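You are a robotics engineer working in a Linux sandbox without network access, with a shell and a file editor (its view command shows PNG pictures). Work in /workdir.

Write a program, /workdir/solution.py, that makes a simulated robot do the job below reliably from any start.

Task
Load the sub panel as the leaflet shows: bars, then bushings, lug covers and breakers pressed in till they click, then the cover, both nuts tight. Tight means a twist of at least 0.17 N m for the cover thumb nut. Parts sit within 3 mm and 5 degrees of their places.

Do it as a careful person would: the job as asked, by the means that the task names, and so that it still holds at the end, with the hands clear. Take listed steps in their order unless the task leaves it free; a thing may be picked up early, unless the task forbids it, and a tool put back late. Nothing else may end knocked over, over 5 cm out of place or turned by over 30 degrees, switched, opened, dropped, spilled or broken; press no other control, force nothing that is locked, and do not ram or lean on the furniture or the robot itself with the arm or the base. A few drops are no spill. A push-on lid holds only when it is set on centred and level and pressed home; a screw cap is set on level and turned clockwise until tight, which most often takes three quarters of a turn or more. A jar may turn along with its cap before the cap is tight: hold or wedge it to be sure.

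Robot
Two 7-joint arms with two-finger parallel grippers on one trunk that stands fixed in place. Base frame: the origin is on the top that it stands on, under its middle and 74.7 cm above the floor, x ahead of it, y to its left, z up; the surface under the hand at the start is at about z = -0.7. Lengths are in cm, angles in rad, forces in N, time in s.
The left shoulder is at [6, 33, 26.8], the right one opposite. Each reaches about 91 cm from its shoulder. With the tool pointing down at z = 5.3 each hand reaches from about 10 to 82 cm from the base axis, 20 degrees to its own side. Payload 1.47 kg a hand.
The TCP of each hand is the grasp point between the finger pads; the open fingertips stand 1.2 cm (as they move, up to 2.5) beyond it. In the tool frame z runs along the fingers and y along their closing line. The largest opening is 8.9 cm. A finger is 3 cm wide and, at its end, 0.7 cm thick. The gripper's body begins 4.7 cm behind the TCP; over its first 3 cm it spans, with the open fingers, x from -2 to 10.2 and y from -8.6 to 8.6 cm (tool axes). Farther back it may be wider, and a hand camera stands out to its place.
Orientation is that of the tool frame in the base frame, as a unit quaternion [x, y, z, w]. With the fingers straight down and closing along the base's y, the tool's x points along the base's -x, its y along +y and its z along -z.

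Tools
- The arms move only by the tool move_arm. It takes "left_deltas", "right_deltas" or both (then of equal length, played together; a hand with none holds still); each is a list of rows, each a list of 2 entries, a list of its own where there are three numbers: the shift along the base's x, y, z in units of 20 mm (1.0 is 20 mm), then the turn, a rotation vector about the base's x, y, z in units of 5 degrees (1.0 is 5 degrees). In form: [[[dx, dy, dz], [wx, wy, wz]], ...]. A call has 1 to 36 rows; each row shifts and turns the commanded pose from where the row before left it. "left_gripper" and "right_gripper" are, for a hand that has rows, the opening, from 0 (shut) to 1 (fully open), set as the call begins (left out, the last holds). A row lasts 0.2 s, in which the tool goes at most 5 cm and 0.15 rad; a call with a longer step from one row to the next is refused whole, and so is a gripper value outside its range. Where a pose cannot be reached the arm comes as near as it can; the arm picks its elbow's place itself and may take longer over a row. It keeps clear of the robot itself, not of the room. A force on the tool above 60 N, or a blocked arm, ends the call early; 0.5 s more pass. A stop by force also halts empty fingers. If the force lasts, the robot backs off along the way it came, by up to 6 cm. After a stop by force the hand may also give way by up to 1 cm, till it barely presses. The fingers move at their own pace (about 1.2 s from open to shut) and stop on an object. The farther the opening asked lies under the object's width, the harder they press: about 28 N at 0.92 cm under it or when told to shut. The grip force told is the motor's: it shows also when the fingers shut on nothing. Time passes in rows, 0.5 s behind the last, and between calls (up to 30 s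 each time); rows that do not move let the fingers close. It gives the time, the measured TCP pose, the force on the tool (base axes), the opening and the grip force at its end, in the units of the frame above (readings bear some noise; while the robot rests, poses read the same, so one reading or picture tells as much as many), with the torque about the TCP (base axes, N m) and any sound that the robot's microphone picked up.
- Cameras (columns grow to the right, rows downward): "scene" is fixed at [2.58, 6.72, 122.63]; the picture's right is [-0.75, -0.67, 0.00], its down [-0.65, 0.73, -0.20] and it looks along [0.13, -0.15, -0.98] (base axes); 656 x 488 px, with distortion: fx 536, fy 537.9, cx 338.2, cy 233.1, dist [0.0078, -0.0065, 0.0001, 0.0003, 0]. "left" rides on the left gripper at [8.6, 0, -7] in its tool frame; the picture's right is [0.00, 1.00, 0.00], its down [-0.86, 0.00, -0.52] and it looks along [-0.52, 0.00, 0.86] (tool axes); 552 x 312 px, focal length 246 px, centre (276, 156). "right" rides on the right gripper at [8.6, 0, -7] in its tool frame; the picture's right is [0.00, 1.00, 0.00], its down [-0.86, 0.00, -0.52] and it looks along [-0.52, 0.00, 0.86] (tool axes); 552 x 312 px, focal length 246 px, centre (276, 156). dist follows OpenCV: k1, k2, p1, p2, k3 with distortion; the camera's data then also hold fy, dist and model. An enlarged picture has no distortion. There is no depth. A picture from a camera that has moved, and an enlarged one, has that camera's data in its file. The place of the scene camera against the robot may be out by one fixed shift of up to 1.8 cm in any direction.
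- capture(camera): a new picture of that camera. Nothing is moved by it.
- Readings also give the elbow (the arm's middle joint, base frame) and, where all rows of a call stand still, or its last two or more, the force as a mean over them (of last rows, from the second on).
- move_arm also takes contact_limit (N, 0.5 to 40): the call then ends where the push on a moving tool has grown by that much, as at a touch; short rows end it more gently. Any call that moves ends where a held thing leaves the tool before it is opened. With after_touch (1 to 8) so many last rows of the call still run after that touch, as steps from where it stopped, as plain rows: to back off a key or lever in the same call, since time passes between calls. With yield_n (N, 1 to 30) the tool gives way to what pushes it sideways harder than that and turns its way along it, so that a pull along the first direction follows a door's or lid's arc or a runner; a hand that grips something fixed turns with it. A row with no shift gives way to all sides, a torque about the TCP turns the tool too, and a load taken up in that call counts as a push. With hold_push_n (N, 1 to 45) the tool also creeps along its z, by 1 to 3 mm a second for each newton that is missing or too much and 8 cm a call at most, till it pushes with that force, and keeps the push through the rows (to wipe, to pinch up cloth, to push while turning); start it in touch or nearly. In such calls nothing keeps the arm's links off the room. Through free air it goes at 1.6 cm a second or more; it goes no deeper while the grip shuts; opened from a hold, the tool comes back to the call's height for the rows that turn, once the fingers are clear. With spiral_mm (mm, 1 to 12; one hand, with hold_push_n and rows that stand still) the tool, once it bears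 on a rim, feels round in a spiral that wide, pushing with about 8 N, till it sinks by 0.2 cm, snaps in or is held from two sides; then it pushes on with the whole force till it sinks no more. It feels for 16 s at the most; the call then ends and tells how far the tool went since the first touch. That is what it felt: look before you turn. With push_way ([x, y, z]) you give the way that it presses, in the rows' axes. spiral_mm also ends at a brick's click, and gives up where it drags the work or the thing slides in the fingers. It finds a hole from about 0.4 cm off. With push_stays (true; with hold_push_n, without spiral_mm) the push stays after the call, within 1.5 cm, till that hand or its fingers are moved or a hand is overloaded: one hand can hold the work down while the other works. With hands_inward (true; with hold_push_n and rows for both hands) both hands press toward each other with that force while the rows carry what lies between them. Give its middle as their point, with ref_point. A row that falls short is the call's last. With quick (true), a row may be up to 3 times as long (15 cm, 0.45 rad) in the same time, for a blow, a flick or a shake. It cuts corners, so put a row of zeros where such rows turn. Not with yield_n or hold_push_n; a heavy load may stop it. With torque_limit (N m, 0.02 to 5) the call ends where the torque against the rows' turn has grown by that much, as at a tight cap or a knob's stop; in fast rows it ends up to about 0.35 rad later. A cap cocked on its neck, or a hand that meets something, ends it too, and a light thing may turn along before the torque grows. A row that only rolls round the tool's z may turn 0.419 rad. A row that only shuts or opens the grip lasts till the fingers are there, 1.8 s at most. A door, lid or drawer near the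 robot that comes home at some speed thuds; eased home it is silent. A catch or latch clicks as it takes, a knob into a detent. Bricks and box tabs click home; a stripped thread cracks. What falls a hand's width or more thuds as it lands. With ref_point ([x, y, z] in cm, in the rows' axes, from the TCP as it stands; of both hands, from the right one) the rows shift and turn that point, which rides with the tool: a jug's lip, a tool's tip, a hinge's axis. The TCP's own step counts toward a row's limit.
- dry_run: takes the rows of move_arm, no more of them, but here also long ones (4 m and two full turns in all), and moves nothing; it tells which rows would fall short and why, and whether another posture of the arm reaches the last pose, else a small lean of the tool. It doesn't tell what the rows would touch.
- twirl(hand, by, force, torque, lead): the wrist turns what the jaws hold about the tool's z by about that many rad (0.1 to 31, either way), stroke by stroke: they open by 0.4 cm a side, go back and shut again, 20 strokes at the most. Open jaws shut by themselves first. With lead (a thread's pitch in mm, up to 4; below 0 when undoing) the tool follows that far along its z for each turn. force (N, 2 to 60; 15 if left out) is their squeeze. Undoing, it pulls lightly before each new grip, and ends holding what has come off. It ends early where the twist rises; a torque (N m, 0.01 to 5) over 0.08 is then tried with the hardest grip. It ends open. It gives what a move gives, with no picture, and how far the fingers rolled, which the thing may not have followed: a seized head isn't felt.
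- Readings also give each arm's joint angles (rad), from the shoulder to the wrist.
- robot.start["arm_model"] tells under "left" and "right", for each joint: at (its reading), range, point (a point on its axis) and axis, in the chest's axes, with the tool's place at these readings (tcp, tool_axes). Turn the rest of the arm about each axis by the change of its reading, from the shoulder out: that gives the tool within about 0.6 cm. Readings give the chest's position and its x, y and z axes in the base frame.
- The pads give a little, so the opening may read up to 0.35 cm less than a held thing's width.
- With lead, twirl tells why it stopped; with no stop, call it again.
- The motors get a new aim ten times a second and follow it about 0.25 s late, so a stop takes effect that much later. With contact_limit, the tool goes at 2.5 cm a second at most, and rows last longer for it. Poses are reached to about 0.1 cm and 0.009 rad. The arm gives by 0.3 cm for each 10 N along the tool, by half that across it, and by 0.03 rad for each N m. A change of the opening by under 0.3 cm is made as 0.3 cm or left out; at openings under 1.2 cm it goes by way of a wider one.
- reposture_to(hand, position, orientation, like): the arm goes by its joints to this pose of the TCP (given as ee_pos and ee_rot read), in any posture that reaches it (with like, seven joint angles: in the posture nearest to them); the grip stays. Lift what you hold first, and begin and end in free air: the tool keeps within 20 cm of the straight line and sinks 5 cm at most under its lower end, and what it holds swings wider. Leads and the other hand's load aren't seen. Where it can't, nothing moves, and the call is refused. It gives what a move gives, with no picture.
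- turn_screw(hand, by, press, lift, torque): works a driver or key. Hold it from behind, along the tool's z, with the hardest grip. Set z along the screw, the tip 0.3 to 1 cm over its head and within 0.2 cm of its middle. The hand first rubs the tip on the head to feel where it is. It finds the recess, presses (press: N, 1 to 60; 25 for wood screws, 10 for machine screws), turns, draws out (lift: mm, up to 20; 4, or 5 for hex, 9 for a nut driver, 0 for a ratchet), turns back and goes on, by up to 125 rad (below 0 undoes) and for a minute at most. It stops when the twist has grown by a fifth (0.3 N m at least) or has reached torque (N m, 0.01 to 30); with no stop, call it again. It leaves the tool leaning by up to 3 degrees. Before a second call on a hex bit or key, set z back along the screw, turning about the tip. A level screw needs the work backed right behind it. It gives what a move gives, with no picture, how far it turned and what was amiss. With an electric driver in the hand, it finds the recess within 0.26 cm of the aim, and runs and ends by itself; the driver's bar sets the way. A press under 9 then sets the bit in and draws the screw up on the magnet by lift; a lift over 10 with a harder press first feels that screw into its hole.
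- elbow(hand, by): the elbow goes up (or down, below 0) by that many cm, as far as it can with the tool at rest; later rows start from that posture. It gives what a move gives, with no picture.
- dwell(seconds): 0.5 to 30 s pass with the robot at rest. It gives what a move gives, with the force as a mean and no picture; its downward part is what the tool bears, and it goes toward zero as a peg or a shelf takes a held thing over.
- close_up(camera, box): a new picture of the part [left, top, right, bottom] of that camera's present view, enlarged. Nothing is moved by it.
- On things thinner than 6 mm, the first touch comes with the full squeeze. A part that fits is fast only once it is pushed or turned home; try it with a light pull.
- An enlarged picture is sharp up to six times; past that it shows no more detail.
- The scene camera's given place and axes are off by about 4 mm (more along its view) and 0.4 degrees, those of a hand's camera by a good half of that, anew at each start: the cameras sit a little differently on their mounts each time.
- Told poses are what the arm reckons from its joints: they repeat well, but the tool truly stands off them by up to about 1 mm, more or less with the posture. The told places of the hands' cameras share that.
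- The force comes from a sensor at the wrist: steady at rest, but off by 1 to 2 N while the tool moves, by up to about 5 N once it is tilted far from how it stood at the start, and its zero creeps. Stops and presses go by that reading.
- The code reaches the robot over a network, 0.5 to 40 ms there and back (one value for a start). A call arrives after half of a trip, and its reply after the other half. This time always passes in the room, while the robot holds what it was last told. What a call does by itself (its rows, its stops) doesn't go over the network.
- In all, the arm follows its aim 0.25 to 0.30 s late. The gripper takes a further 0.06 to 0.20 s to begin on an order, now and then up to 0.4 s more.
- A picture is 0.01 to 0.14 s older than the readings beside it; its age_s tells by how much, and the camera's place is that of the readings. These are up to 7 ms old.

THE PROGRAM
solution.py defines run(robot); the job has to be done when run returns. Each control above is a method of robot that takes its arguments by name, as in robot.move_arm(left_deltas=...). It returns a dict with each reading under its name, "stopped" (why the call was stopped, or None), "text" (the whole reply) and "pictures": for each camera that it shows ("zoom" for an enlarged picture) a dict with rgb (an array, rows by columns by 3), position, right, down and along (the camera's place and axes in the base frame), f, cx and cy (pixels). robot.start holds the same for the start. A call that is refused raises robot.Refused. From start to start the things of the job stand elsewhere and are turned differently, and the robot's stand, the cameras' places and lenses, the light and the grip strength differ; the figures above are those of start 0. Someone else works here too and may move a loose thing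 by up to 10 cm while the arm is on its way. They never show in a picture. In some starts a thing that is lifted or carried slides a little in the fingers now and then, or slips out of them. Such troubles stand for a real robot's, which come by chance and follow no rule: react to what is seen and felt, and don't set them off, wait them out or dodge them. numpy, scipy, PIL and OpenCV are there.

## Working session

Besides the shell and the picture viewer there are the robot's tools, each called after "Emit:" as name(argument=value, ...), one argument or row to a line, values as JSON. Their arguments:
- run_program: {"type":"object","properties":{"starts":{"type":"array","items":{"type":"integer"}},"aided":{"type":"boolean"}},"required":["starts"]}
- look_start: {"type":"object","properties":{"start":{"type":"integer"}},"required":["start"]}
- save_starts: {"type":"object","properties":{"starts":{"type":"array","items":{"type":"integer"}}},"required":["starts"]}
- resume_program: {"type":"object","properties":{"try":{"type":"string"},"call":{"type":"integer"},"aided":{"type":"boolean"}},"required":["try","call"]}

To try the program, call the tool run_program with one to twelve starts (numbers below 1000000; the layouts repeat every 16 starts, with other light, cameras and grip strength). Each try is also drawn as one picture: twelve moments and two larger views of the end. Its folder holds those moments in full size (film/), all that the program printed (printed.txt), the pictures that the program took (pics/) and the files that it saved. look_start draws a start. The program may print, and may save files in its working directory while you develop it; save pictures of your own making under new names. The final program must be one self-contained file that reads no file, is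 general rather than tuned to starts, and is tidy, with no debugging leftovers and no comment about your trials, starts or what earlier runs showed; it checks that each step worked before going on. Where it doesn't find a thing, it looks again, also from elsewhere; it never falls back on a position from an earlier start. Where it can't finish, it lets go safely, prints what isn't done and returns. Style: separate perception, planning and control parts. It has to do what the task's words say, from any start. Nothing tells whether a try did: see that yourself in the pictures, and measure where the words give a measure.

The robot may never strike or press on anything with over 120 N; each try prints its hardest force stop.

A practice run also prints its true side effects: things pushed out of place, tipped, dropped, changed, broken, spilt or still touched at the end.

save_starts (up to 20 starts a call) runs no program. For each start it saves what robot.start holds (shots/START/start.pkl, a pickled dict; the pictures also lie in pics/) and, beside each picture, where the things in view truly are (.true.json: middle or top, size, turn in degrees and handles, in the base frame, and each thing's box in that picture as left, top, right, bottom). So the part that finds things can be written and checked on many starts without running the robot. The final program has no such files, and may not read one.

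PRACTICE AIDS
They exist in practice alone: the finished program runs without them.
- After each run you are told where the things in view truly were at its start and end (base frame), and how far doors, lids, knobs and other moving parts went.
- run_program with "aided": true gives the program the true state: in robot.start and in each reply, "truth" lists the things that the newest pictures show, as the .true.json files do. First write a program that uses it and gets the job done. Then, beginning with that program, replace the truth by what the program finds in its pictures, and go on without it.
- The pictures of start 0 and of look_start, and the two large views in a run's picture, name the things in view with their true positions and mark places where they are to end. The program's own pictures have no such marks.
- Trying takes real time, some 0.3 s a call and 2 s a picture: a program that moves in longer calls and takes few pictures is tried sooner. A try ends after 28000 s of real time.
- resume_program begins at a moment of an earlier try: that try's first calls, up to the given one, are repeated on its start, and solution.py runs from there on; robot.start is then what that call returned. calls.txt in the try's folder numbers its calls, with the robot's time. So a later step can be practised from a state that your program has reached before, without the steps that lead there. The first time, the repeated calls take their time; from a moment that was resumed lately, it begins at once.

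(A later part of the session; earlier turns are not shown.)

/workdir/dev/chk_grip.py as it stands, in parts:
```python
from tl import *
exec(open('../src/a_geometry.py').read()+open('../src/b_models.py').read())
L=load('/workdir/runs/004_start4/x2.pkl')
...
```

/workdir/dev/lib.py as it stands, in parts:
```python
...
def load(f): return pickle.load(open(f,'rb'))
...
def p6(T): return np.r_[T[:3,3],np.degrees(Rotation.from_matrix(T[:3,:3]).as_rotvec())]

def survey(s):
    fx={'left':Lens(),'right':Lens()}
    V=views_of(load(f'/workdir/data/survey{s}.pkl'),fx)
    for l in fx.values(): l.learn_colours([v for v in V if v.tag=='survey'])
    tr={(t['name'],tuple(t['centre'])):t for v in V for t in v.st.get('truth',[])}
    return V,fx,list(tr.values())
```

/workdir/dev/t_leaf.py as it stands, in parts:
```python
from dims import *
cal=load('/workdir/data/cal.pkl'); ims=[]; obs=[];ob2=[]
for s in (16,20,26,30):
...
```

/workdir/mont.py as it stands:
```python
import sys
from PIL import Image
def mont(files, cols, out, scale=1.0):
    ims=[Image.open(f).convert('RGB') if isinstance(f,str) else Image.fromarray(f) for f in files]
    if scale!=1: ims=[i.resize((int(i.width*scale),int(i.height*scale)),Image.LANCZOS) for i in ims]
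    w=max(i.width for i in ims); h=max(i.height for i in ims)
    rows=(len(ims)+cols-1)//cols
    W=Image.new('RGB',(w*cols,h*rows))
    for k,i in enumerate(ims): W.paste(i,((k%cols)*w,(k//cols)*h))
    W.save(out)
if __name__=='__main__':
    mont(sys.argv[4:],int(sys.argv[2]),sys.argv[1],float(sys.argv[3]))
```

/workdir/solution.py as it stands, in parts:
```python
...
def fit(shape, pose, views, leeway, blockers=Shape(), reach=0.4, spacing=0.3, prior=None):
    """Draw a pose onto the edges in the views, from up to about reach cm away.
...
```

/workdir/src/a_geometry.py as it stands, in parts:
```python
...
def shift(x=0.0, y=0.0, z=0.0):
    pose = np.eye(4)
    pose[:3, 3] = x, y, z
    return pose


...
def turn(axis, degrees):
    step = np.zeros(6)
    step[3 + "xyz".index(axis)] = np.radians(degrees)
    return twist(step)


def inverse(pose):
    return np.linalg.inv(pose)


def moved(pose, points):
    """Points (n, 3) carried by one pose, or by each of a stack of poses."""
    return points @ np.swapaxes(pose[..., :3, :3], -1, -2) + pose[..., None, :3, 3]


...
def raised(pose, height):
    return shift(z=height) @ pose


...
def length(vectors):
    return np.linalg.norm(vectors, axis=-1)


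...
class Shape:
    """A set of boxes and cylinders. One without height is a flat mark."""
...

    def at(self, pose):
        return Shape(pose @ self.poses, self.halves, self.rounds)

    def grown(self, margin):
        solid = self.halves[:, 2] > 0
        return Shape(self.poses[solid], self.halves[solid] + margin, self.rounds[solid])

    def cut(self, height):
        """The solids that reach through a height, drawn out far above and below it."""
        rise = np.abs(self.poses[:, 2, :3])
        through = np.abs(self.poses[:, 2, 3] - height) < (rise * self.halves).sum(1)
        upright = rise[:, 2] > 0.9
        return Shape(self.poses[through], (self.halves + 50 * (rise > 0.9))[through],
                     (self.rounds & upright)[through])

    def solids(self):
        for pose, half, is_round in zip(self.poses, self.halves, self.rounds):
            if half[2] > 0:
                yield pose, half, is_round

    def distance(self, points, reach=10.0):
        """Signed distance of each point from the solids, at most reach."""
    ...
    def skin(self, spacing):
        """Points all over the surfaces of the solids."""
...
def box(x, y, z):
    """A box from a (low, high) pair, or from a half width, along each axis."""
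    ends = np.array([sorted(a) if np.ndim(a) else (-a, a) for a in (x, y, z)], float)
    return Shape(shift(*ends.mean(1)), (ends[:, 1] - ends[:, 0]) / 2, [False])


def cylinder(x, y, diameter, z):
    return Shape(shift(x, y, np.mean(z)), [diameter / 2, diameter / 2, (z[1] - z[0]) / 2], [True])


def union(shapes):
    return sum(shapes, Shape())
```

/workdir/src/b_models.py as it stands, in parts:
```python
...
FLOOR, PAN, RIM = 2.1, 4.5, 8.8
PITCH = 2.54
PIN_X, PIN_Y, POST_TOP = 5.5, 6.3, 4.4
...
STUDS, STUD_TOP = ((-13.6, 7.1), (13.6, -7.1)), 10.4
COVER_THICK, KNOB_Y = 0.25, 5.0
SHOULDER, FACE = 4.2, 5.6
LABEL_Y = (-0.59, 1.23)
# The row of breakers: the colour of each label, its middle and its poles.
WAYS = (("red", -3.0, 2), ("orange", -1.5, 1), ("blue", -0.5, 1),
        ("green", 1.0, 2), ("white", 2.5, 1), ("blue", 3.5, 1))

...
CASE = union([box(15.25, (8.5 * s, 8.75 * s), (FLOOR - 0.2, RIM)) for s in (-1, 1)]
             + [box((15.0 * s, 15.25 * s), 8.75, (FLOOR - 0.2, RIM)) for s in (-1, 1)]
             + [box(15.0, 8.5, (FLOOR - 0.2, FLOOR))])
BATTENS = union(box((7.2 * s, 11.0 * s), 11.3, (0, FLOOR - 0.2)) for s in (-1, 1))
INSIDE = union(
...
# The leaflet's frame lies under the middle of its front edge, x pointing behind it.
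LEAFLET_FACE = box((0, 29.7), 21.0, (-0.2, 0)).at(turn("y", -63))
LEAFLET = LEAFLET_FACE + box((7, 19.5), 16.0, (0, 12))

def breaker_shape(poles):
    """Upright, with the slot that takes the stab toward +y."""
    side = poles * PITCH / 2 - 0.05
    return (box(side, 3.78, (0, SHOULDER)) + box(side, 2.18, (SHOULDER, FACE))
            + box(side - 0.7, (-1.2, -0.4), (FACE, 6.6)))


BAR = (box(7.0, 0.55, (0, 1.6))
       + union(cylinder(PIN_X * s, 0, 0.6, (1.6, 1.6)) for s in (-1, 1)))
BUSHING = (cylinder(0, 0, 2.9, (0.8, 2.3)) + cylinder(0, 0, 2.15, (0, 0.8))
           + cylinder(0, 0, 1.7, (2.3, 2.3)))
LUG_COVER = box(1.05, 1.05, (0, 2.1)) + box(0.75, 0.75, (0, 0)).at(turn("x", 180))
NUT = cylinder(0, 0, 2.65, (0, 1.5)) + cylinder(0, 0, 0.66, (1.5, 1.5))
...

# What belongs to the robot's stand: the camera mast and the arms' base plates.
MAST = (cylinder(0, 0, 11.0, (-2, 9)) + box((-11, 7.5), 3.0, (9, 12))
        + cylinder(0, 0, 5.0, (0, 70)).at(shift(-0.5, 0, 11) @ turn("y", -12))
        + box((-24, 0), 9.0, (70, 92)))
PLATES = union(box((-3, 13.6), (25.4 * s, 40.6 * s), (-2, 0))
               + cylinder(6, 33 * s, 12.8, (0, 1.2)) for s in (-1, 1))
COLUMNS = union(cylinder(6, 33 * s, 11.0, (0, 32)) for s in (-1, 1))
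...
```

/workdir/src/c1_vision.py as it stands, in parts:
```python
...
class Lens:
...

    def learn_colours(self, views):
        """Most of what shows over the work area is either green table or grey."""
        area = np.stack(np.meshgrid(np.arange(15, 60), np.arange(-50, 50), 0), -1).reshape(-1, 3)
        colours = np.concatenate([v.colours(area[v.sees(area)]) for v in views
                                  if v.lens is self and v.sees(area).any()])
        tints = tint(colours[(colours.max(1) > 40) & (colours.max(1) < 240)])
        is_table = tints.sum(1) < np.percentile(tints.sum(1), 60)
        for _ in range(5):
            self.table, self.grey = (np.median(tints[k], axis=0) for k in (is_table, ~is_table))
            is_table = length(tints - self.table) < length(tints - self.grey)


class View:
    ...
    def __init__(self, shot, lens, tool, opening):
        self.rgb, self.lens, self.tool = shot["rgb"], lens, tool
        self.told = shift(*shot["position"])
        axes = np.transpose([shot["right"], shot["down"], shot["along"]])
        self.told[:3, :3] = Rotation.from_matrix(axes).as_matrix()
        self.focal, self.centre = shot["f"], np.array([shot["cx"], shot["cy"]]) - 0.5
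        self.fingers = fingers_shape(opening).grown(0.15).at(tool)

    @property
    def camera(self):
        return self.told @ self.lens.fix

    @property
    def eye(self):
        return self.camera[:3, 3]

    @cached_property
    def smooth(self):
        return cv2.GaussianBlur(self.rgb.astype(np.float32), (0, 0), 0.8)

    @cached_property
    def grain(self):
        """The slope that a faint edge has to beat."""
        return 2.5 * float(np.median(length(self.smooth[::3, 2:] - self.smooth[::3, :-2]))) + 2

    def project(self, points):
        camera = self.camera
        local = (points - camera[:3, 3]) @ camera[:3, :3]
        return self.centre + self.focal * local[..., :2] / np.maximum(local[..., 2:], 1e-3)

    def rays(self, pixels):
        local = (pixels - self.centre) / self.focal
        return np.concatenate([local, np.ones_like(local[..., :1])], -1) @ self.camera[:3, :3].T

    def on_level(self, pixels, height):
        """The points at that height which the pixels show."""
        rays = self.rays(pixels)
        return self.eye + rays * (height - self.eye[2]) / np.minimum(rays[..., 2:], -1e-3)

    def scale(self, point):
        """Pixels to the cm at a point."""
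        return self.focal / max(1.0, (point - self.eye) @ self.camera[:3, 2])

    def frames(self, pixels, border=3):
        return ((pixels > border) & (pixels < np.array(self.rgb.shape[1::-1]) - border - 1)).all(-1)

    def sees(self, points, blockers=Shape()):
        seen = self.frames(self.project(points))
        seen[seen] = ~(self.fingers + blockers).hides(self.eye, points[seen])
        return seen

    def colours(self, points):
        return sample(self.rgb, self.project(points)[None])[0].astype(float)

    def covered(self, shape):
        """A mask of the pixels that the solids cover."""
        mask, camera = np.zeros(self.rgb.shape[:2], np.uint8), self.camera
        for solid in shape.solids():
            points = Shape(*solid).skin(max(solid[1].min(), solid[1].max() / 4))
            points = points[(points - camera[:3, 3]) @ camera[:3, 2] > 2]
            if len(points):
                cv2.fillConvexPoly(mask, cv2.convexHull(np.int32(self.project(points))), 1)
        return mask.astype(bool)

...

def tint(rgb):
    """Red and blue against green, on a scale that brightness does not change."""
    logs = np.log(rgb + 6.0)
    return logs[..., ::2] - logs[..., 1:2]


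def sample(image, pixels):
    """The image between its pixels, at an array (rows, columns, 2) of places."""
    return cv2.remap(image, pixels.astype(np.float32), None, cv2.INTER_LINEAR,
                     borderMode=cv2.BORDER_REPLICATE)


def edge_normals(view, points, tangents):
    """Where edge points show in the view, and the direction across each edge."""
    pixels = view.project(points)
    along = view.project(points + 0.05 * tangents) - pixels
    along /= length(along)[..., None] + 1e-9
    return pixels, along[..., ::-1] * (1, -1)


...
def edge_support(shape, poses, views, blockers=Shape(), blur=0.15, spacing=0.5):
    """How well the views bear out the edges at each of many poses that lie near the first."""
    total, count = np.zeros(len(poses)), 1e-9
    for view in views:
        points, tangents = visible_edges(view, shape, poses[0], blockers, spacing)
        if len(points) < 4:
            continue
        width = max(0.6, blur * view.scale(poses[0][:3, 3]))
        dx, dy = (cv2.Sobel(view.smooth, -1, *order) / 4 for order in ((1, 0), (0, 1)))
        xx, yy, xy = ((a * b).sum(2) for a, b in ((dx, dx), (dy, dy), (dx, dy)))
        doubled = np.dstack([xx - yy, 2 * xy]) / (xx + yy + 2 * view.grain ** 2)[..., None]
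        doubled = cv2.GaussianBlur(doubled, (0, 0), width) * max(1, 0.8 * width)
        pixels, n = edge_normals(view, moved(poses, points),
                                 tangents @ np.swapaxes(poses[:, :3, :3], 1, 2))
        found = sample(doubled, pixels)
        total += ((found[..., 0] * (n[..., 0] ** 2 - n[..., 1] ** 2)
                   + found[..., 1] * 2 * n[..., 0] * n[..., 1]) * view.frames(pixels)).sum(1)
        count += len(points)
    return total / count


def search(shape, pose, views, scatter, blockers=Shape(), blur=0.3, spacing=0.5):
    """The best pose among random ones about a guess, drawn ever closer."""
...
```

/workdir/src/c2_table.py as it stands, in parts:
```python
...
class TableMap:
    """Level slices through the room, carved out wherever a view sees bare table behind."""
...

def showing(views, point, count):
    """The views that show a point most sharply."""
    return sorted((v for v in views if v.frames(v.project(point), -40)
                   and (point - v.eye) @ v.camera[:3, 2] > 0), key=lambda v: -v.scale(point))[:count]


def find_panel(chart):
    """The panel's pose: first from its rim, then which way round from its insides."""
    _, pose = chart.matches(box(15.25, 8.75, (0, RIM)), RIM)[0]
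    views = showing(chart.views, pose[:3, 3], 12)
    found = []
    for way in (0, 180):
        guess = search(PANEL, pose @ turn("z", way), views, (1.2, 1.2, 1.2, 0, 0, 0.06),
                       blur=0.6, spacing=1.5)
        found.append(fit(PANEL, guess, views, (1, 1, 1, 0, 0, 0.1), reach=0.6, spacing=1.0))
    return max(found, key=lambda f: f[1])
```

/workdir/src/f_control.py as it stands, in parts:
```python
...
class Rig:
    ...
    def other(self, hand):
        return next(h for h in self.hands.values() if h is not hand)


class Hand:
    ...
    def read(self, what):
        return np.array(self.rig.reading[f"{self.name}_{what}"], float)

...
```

View /tmp/m.png

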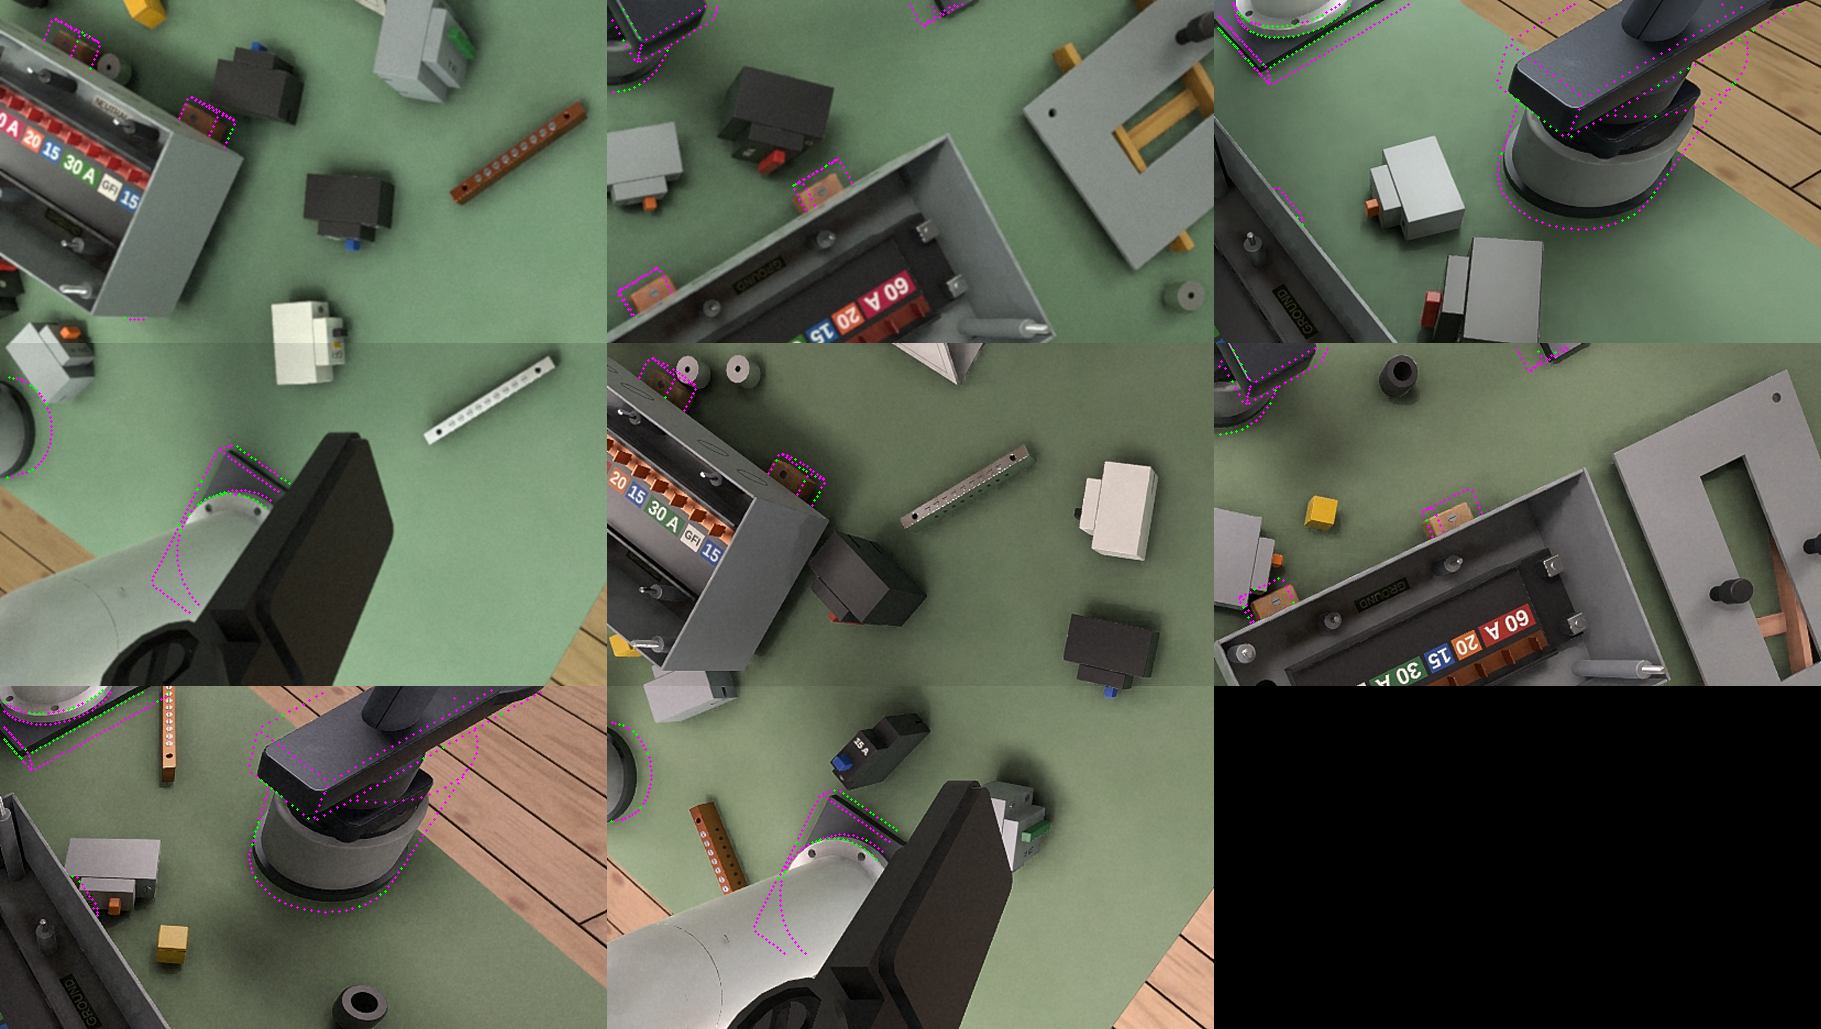

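```bash
cd /workdir; python3 - <<'E'
s=open('src/b_models.py').read()
s=s.replace("box((7.2 * s, 11.0 * s), 11.3, (0, FLOOR - 0.2))","box((7 * s, 11 * s), 10.85, (0, FLOOR - 0.25))").replace('turn("y", -63)','turn("y", -62)')
s=s.replace("(25.4 * s, 40.6 * s)","(26.4 * s, 39.6 * s)").replace("box((-3, 13.6),","box((-4, 13.6),")
open('src/b_models.py','w').write(s)
E
cat > dev/t_col.py <<'E'
from lib import *
cal=load('/workdir/data/cal.pkl'); R={}
def centred(shape,rot):
    p=shape.at(rot).skin(0.5); lo,hi=p.min(0),p.max(0); return shift(-(lo[0]+hi[0])/2,-(lo[1]+hi[1])/2,-lo[2])@rot
for s in range(16,32):
    V,fx,tr=survey(s); P,f=cal[s]
    for h in fx: fx[h].fix=f[h]
    for t in tr:
        n=t['name']
        if 'leaf' in n or 'panel' in n: continue
        c=np.array(t['centre']); W=showing(V,c,8); blk=CASE.at(P)
        if 'breaker' in n:
            S=breaker_shape(2 if 'double' in n else 1); rest=centred(S,turn('y',t['tilt']))
            T=shift(c[0],c[1],P[2,3])
            ys=range(0,360,10); Ts=np.array([T@turn('z',y)@rest for y in ys])
            sc=[edge_support(S,x[None],W[:4],blk,0.25)[0] for x in Ts]; T=fit(S,Ts[np.argmax(sc)],W,(1,1,.1,0,0,.3),blk)[0]
            alts=[T,T@turn('z',180)]
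        else:
            S={'bar':BAR,'ing':BUSHING,'ver':LUG_COVER,'nut':NUT}[n[-3:]]
            alts=[fit(S,shift(c[0],c[1],P[2,3])@turn('z',t['yaw']),W,(1,1,.1,0,0,.3),blk)[0]]
        rows=[]
        for T in alts:
            o=[]
            for k in ((0,2) if 'breaker' in n else (0,)):
                one=Shape(S.poses[k],S.halves[k],S.rounds[k]); pts=moved(T,one.grown(-0.18).skin(0.25))
                if k==0: pts=pts[pts[:,2]>pts[:,2].max()-0.02]+(0,0,0.18)
                col=[]
                oth=Shape(np.delete(S.poses,k,0),np.delete(S.halves,k,0),np.delete(S.rounds,k))
                for v in W:
                    q=pts[v.sees(pts,blk+oth.at(T))]
                    if len(q)<3: continue
                    cc=v.colours(q); bare=v.clutter<0.2
                    if bare.sum()<100: continue
                    col.append(np.r_[np.median(tint(cc),0)-v.lens.grey,np.log(np.median(cc.max(1))/np.median(v.smooth[...,1][bare]))])
                o.append(np.median(col,0) if col else np.zeros(3))
            rows.append(np.concatenate(o))
        if len(rows)==2:
            tb=fx['right'].table-fx['right'].grey
            rows.sort(key=lambda r:-length(r[3:]-np.r_[tb,0]))
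        R.setdefault(n,[]).append(np.concatenate(rows))
for n,v in R.items():
    v=np.array(v); print(n,len(v)); print('  min',v.min(0).round(2)); print('  med',np.median(v,0).round(2)); print('  max',v.max(0).round(2))
E
cd dev; time python3 t_col.py
```

```text
silver neutral bar 16
  min [-0.04 -0.04 -0.01]
  med [-0.01  0.    0.25]
  max [0.04 0.03 0.38]
copper ground bar 16
  min [ 0.03 -0.71 -0.2 ]
  med [ 0.53 -0.45  0.08]
  max [ 0.7  -0.1   0.67]
black double breaker 16
  min [-0.   -0.03 -1.2  -0.14 -0.36 -1.69 -0.   -0.03 -1.2  -0.22 -0.3  -1.26]
  med [ 0.02  0.01 -0.7   1.03 -0.22 -0.23  0.02  0.01 -0.7  -0.17 -0.19 -0.26]
  max [ 0.04  0.04 -0.41  1.21  0.31  0.41  0.04  0.04 -0.41  1.23  0.19  0.06]
black single breaker 32
  min [-0.01 -0.03 -1.08 -0.56 -0.55 -1.67 -0.01 -0.03 -1.08 -0.58 -0.42 -0.72]
  med [ 0.01  0.01 -0.76 -0.37  0.56 -0.11  0.01  0.01 -0.76 -0.19 -0.18 -0.32]
  max [ 0.05  0.05 -0.3   0.28  0.75  0.17  0.05  0.05 -0.3   0.01  0.6  -0.04]
gray double breaker 16
  min [-0.03 -0.01 -0.03 -0.65 -0.58 -2.86 -0.03 -0.01 -0.03 -0.62 -0.53 -0.97]
  med [-0.    0.03  0.22 -0.5  -0.4  -0.62 -0.    0.03  0.22 -0.18 -0.21 -0.32]
  max [ 0.03  0.05  0.4  -0.09 -0.12 -0.24  0.03  0.05  0.4  -0.07 -0.06  0.08]
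white single breaker 16
  min [-0.05 -0.04  0.38 -0.03 -0.1  -1.61 -0.05 -0.04  0.38 -0.22 -0.37 -0.88]
  med [ 0.02 -0.01  0.63  0.02 -0.03 -0.8   0.02 -0.01  0.63 -0.13 -0.22 -0.15]
  max [ 0.05  0.04  0.73  0.05 -0.   -0.49  0.05  0.04  0.73 -0.03 -0.16  0.03]
black cable bushing 32
  min [-0.04 -0.07 -1.27]
  med [ 0.01 -0.03 -0.87]
  max [ 0.03  0.   -0.36]
yellow lug cover 32
  min [ 0.19 -2.68 -0.07]
  med [ 0.26 -1.39  0.58]
  max [ 0.4  -0.72  0.88]
cover thumb nut 31
  min [-0.03 -0.09 -0.14]
  med [ 0.01 -0.03  0.21]
  max [0.07 0.   0.63]
gray single breaker 16
  min [-0.04  0.   -0.08 -0.12 -1.49 -1.49 -0.04  0.   -0.08 -0.23 -0.61 -0.97]
  med [ 0.    0.03  0.25  0.62 -0.67  0.21  0.    0.03  0.25 -0.15 -0.2  -0.39]
  max [ 0.02  0.07  0.45  0.78 -0.13  0.69  0.02  0.07  0.45  0.59 -0.15  0.16]
real	3m1.729s
user	3m0.448s
sys	0m0.564s
```

```bash
cd /workdir; python3 - <<'E'
s=open('src/b_models.py').read()
a=s.index("def breaker_shape"); b=s.index("# What belongs to the robot's stand")
s=s[:a]+'''# How paints show: red and blue against green, then lightness against the table, all as logs.
PAINTS = {"black": (0, 0, -0.8), "grey": (0, 0, 0.2), "white": (0, 0, 0.65),
          "copper": (0.5, -0.45, 0.1), "yellow": (0.26, -1.4, 0.5), "red": (1.0, -0.2, -0.1),
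          "orange": (0.62, -0.67, 0.1), "blue": (-0.38, 0.58, -0.15), "green": (-0.5, -0.42, -0.5)}


@dataclass(frozen=True, eq=False)
class Kind:
    """A kind of part. Its frame lies under its middle when it stands as it will in the panel."""

    name: str
    shape: Shape
    paints: tuple   # the colours of its first solids
    rests: tuple    # the turns from upright into each outline that it can show on the table
    twins: tuple    # the turns about its middle that change that outline little
    folds: int      # how many ways round it fits its place; 0 if any way does
    faces: tuple    # boxes and cylinders that the fingers may take across their y; the first seats it

    @cached_property
    def middle(self):
        points = self.shape.skin(1.0)
        return shift(*(points.min(0) + points.max(0)) / 2)

    def lying(self, attitude):
        """Its pose in that attitude with its middle over the origin and its lowest point at 0."""
        pose = attitude @ inverse(self.middle)
        return raised(pose, -moved(pose, self.shape.skin(0.5))[:, 2].min())

    def lookalikes(self, pose):
        return [pose @ self.middle @ twin @ inverse(self.middle) for twin in self.twins]


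SAME, QUARTER = np.eye(4), turn("z", 90)
ON_SIDE, ON_END = turn("y", 90), turn("x", 90)


def breaker(name, poles, body, toggle, extra=Shape()):
    """The slot that takes the stab is at the +y end; the toggle is nearer the other."""
    side = poles * PITCH / 2 - 0.05
    block, crown = box(side, 3.78, (0, SHOULDER)), box(side, 2.18, (SHOULDER, FACE))
    shape = block + box(side - 0.7, (-1.2, -0.4), (FACE, 6.6)) + crown + extra
    faces = (crown, block, box(3.78, side, (0, SHOULDER)).at(QUARTER),
             box(side, (0, FACE), (-2.18, -0.8)).at(ON_END))
    return Kind(name, shape, (body, toggle), (ON_SIDE, SAME, ON_END), (SAME, turn("z", 180)), 1, faces)


def bar(name, metal):
    block = box(7.0, 0.55, (0, 1.6))
    marks = [cylinder(x, 0, 0.6, (1.6, 1.6)) for x in (-PIN_X, *range(-4, 5), PIN_X)]
    return Kind(name, block + union(marks), (metal,), (SAME, ON_END), (SAME, turn("x", 180)), 2,
                (block, box(7.0, (0, 1.6), 0.55).at(ON_END)))


NEUTRAL_BAR, GROUND_BAR = bar("neutral bar", "grey"), bar("ground bar", "copper")
BREAKERS = {"60 A": breaker("60 A breaker", 2, "black", "red"),
            "30 A": breaker("30 A breaker", 2, "grey", "green"),
            "20 A": breaker("20 A breaker", 1, "grey", "orange"),
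            "15 A": breaker("15 A breaker", 1, "black", "blue"),
            "GFI": breaker("GFI breaker", 1, "white", "black", cylinder(0, 0.3, 0.7, (FACE, 5.85)))}
HEAD, CUBE, DISC = cylinder(0, 0, 2.9, (0.8, 2.3)), box(1.05, 1.05, (0, 2.1)), cylinder(0, 0, 2.6, (0, 1.5))
BUSHING = Kind("bushing", HEAD + cylinder(0, 0, 2.15, (0, 0.8)) + cylinder(0, 0, 1.7, (2.3, 2.3))
               + cylinder(0, 0, 1.7, (0, 0)).at(turn("x", 180)), ("black",), (SAME, ON_END),
               (SAME, turn("x", 180)), 0, (HEAD,))
LUG_COVER = Kind("lug cover", CUBE + box(0.75, 0.75, (0, 0)).at(turn("x", 180)), ("yellow",),
                 (SAME,), (SAME, turn("x", 180), *(turn(a, d) for a in "xy" for d in (-90, 90))), 4,
                 (CUBE,))
NUT = Kind("thumb nut", DISC + cylinder(0, 0, 0.66, (1.5, 1.5)), ("grey",), (SAME, ON_END),
           (SAME,), 0, (DISC,))
KNOBS = tuple(cylinder(0, KNOB_Y * s, 2.17, (1.4, 2.5)) for s in (-1, 1))
COVER = Kind("cover", union(
    [box(15.55, 9.05, (0, COVER_THICK)), *KNOBS, box(10.2, 2.35, (COVER_THICK, COVER_THICK))]
    + [cylinder(0, KNOB_Y * s, 1.35, (COVER_THICK, 1.4)) for s in (-1, 1)]
    + [cylinder(x, y, 0.82, (COVER_THICK, COVER_THICK)) for x, y in STUDS]),
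    ("grey", "black"), (SAME,), (SAME,), 2, KNOBS[:1])

'''+s[b:]
s=s.replace('''# The row of breakers: the colour of each label, its middle and its poles.
WAYS = (("red", -3.0, 2), ("orange", -1.5, 1), ("blue", -0.5, 1),
        ("green", 1.0, 2), ("white", 2.5, 1), ("blue", 3.5, 1))''','''# The row of breakers: each label, its middle in pitches and its poles.
WAYS = (("60 A", -3.0, 2), ("20 A", -1.5, 1), ("15 A", -0.5, 1),
        ("30 A", 1.0, 2), ("GFI", 2.5, 1), ("15 A", 3.5, 1))''')
open('src/b_models.py','w').write(s)

s=open('src/c1_vision.py').read()
s=s.replace('''    def project(self, points):''','''    @cached_property
    def edge_field(self):
        """For each pixel the direction across its edge, as a vector of twice the angle."""
        dx, dy = (cv2.Sobel(self.smooth, -1, *order) / 4 for order in ((1, 0), (0, 1)))
        xx, yy, xy = ((a * b).sum(2) for a, b in ((dx, dx), (dy, dy), (dx, dy)))
        return np.dstack([xx - yy, 2 * xy]) / (xx + yy + 2 * self.grain ** 2)[..., None]

    def project(self, points):''')
a=s.index("        dx, dy = (cv2.Sobel(view.smooth"); b=s.index("        pixels, n = edge_normals(view, moved(poses")
s=s[:a]+'''        doubled = cv2.GaussianBlur(view.edge_field, (0, 0), width) * max(1, 0.8 * width)
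'''+s[b:]
a=s.index("    @cached_property\n    def clutter"); b=s.index("def tint(rgb)")
s=s[:a]+'''    @cached_property
    def bare_colour(self):
        """The colour of the bare table here, or None if too little of it shows."""
        colours = self.smooth[::3, ::3].reshape(-1, 3)
        bare = length(tint(colours) - self.lens.table) < 0.3 * self.lens.contrast
        return np.median(colours[bare], axis=0) if bare.mean() > 0.03 else None

    @cached_property
    def clutter(self):
        """0 where the picture shows bare table, 1 where it shows anything else."""
        if self.bare_colour is None:
            return np.ones(self.rgb.shape[:2], np.float32)
        off = length(tint(self.smooth) - tint(self.bare_colour)) / self.lens.contrast
        dark = 1 - 2 * self.smooth[..., 1] / self.bare_colour[1]
        robot = self.covered(self.fingers + MAST + COLUMNS)
        return np.maximum.reduce([2.5 * off - 0.6, 3 * dark - 0.7, robot]).clip(0, 1).astype("f4")

    def likeness(self, points, paint):
        """From 0 to 1, how much each point looks like the paint."""
        colours, wanted = self.colours(points), np.array(PAINTS[paint])
        off = length(tint(colours) - self.lens.grey - wanted[:2]) / (0.12 + 0.4 * length(wanted[:2]))
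        if self.bare_colour is not None:
            light = np.log((colours.max(1) + 1) / self.bare_colour[1])
            off = np.hypot(off, (np.maximum(light, -0.8) - wanted[2]) / 0.5)
        return np.exp(-off ** 2 / 2) * sample(self.clutter, self.project(points)[None])[0]


'''+s[b:]
s=s.replace('''    def learn_colours(self''','''    @property
    def contrast(self):
        return length(self.table - self.grey)

    def learn_colours(self''')
open('src/c1_vision.py','w').write(s)
s=open('src/a_geometry.py').read()
s=s.replace('''    def at(self, pose):''','''    def __getitem__(self, index):
        return Shape(self.poses[index], self.halves[index], self.rounds[index])

    def at(self, pose):''')
s=s.replace('''    def cut(self, height):''','''    def near(self, point, reach):
        """Only the solids that may come within reach of a point."""
        local = np.einsum("ki,kij->kj", point - self.poses[:, :3, 3], self.poses[:, :3, :3])
        return self[length(np.maximum(np.abs(local) - self.halves, 0)) < reach]

    def cut(self, height):''')
open('src/a_geometry.py','w').write(s)
s=open('src/c1_vision.py').read()
s=s.replace('''        for solid in shape.solids():
            points = Shape(*solid).skin(max(solid[1].min(), solid[1].max() / 4))''','''        for k, half in enumerate(shape.halves):
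            points = shape[k].skin(max(half.min(), half.max() / 4))''')
open('src/c1_vision.py','w').write(s)
E
cat >> src/c2_table.py <<'E'
def find_leaflet(chart, known):
    """The leaflet's pose from the line that it stands on, or None if there is none."""
    score, pose = chart.matches(box((0, 10), 21.0, (0, 1)), 0.5, known)[0]
    found = [fit(LEAFLET_FACE, pose @ way, chart.views, (2, 2, 0, 0, 0, 0.1), reach=1.5, spacing=1.0)
             for way in (SAME, shift(x=10) @ turn("z", 180))]
    pose, support = max(found, key=lambda f: f[1])
    return pose if support > 0.25 else None


def find_cover(chart, known):
    """The cover lies on a wooden rest, and may slope."""
    plate = box(15.3, 8.8, (0, 2))
    found = []
    for _, pose in chart.matches(plate, 1.6, known, 2):
        views = showing(chart.views, pose[:3, 3], 10, 250)
        pose = search(COVER.shape, raised(pose, 1.3), views, (1.5, 1.5, 1, 0.1, 0.1, 0.06),
                      blur=0.6, spacing=1.0)
        found.append(fit(COVER.shape, pose, views, (1, 1, 1, 0.1, 0.1, 0.1), reach=0.8, spacing=0.6))
    pose, support = max(found, key=lambda f: f[1])
    return pose if support > 0.35 else None


def paint_match(kind, pose, views, blockers):
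    """From 0 to 1, how well the part's colours show where they should."""
    matches = []
    for k, paint in enumerate(kind.paints):
        solid, rest = kind.shape[k].at(pose), kind.shape[np.arange(len(kind.shape.poses)) != k]
        points = solid.grown(-0.2).skin(max(0.3, solid.halves.max() / 4))
        if k == 0:
            points = raised_points(points[points[:, 2] > points[:, 2].max() - 0.2], 0.2)
        shown = [(v, points[v.sees(points, blockers + rest.at(pose))]) for v in views]
        scores = [v.likeness(seen, paint) for v, seen in shown if len(seen)]
        matches.append(np.concatenate(scores).mean() if scores else 0.3)
    return float(np.mean(matches))


def raised_points(points, height):
    return points + (0, 0, height)


def judge(kind, pose, views, blockers, reach=0.6):
    """Fit a lying part near a pose, and tell which of its lookalike poses it is in.

    Gives the pose, and from 0 to 1 how well its edges and its colours show.
    """
    leeway = (1, 1, 0.1, 0, 0, 0.3)
    pose, _ = fit(kind.shape, pose, views, leeway, blockers, reach)
    options = []
    for rank, twin in enumerate(kind.lookalikes(pose)):
        edges = edge_support(kind.shape, twin[None], views, blockers, blur=0.04, spacing=0.25)[0]
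        colours = paint_match(kind, twin, views, blockers)
        options.append((edges + colours - 0.03 * (twin[2, 2] < 0.9), rank, twin, colours))
    _, _, pose, colours = max(options)
    pose, edges = fit(kind.shape, pose, views, leeway, blockers, 0.25)
    return pose, edges, colours


def sightings(chart, kinds, known):
    """Likely poses for parts of these kinds, which are all of one size: (score, kind, pose)."""
    found = []
    for attitude in kinds[0].rests:
        lying = kinds[0].lying(attitude)
        body = kinds[0].shape[0].at(lying)
        height = body.skin(0.5)[:, 2].max()
        if body.rounds[0] and attitude[2, 2] < 0.5:
            height *= 0.7
        for outline, spot in chart.matches(kinds[0].shape.at(lying), height, known, len(kinds) + 2):
            if outline < 0.45:
                break
            pose = spot @ lying
            views, blockers = showing(chart.views, pose[:3, 3], 7), known.near(pose[:3, 3], 12)
            for kind in dict.fromkeys(kinds):
                if max(paint_match(kind, p, views[:4], blockers) for p in kind.lookalikes(pose)[:2]) > 0.2:
                    fitted, edges, colours = judge(kind, pose, views, blockers)
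                    if edges > 0.3 and colours > 0.3:
                        found.append((outline + edges + colours, kind, fitted))
    return sorted(found, key=lambda f: -f[0])


def find_parts(chart, kinds, known):
    """Poses on the table for as many of the listed kinds as show: a list of (kind, pose)."""
    def size(kind):
        return tuple(-kind.shape.halves[0][[1, 0]].round(1) * kind.shape.halves[0].prod().round(1))

    placed = []
    for _, group in itertools.groupby(sorted(kinds, key=size), key=size):
        wanted = list(group)
        for score, kind, pose in sightings(chart, wanted, known):
            body = kind.shape[0].at(pose).grown(-0.4).skin(1.0)
            if kind in wanted and score > 1.5 and known.distance(body).min() > 0:
                wanted.remove(kind)
                placed.append((kind, pose))
                known = known + kind.shape.at(pose)
    return placed


E
python3 - <<'E'
s=open('/workdir/src/c2_table.py').read()
s=s.replace('''def showing(views, point, count):
    """The views that show a point most sharply."""
    return sorted((v for v in views if v.frames(v.project(point), -40)''','''def showing(views, point, count, beyond=10):
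    """The views that show a point most sharply, or miss it by few pixels."""
    return sorted((v for v in views if v.frames(v.project(point), -beyond)''').replace("showing(chart.views, pose[:3, 3], 12)","showing(chart.views, pose[:3, 3], 12, 40)")
open('/workdir/src/c2_table.py','w').write(s)
E
cat > dev/t_det.py <<'E'
from lib import *
cal=load('/workdir/data/cal.pkl')
NAME={'neutral bar':'silver neutral bar','ground bar':'copper ground bar','60 A breaker':'black double breaker','30 A breaker':'gray double breaker','20 A breaker':'gray single breaker','15 A breaker':'black single breaker','GFI breaker':'white single breaker','bushing':'black cable bushing','lug cover':'yellow lug cover','thumb nut':'cover thumb nut','cover':'gray panel cover'}
KINDS=[NEUTRAL_BAR,GROUND_BAR,BUSHING,BUSHING,LUG_COVER,LUG_COVER,NUT,NUT]+[BREAKERS[w[0]] for w in WAYS]
_s=sightings
def sightings(*a):
    f=_s(*a); SIGHT.extend(f); return f
for s in map(int,sys.argv[1:]):
    V,fx,tr=survey(s); P,f=cal[s]; SIGHT=[]
    for h in fx: fx[h].fix=f[h]
    if s==27: P[2,3]=-0.4
    t0=time.time()
    known=MAST+PLATES+COLUMNS+(box(15.25,8.75,(0,RIM))+BATTENS).at(P)
    M=TableMap(V,P[2,3],(-10,-95),(82,100),0.5)
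    Lf=find_leaflet(M,known); t1=time.time()
    t=[t for t in tr if t['name']=='leaflet'][0]
    e=p6(inverse(shift(t['centre'][0],t['centre'][1],P[2,3])@turn('z',t['yaw']+90)@shift(x=-9.55))@Lf)[[0,1,5]] if Lf is not None else None
    known=known+(box((0,19.5),21,(0,3))).at(Lf)
    C=find_cover(M,known); t2=time.time()
    known=known+box(15.55,9.05,(-2,0.5)).at(C)
    M=TableMap(V,P[2,3],(-6,-85),(72,80),0.25)
    found=find_parts(M,KINDS,known)+[(COVER,C)]
    err=[];bad=[]
    for k,T in found:
        c=(T@k.middle)[:3,3]; t=min([t for t in tr if t['name']==NAME[k.name]],key=lambda t:length(t['centre']-c)); d=c-t['centre']; err.append(d)
        tilt=np.degrees(np.arccos(np.clip(T[2,2],-1,1)))
        if length(d)>0.35 or abs(tilt-t['tilt'])>2: bad.append((k.name,d.round(2),round(tilt),t['tilt']))
    fs=[min([x[0] for x in SIGHT if x[2] is T]) for k,T in found[:-1]]
    rej=[(round(x[0],2),x[1].name) for x in SIGHT if not any(length((x[2]@x[1].middle)[:2,3]-(T@k.middle)[:2,3])<1 and k is x[1] for k,T in found)]
    print(s,'leaf',e,'n',len(found),'rms',np.sqrt(np.mean(np.square(err),0)).round(2),bad,'min',round(min(fs),2),found[np.argmin(fs)][0].name,'rej',sorted(rej)[::-1][:2],'t %.0f %.0f %.0f'%(t1-t0,t2-t1,time.time()-t2))
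    pickle.dump(dict(P=P,L=Lf,parts=[(k.name,T) for k,T in found],st=V[0].st),open(f'/workdir/data/scene{s}.pkl','wb'))
E
cd dev; export OMP_NUM_THREADS=1; python3 t_det.py 16 17
```

```text
Traceback (most recent call last):
  File "/workdir/dev/t_det.py", line 28, in <module>
    fs=[min([x[0] for x in SIGHT if x[2] is T]) for k,T in found[:-1]]
        ~~~^^^^^^^^^^^^^^^^^^^^^^^^^^^^^^^^^^^^
ValueError: min() iterable argument is empty
```

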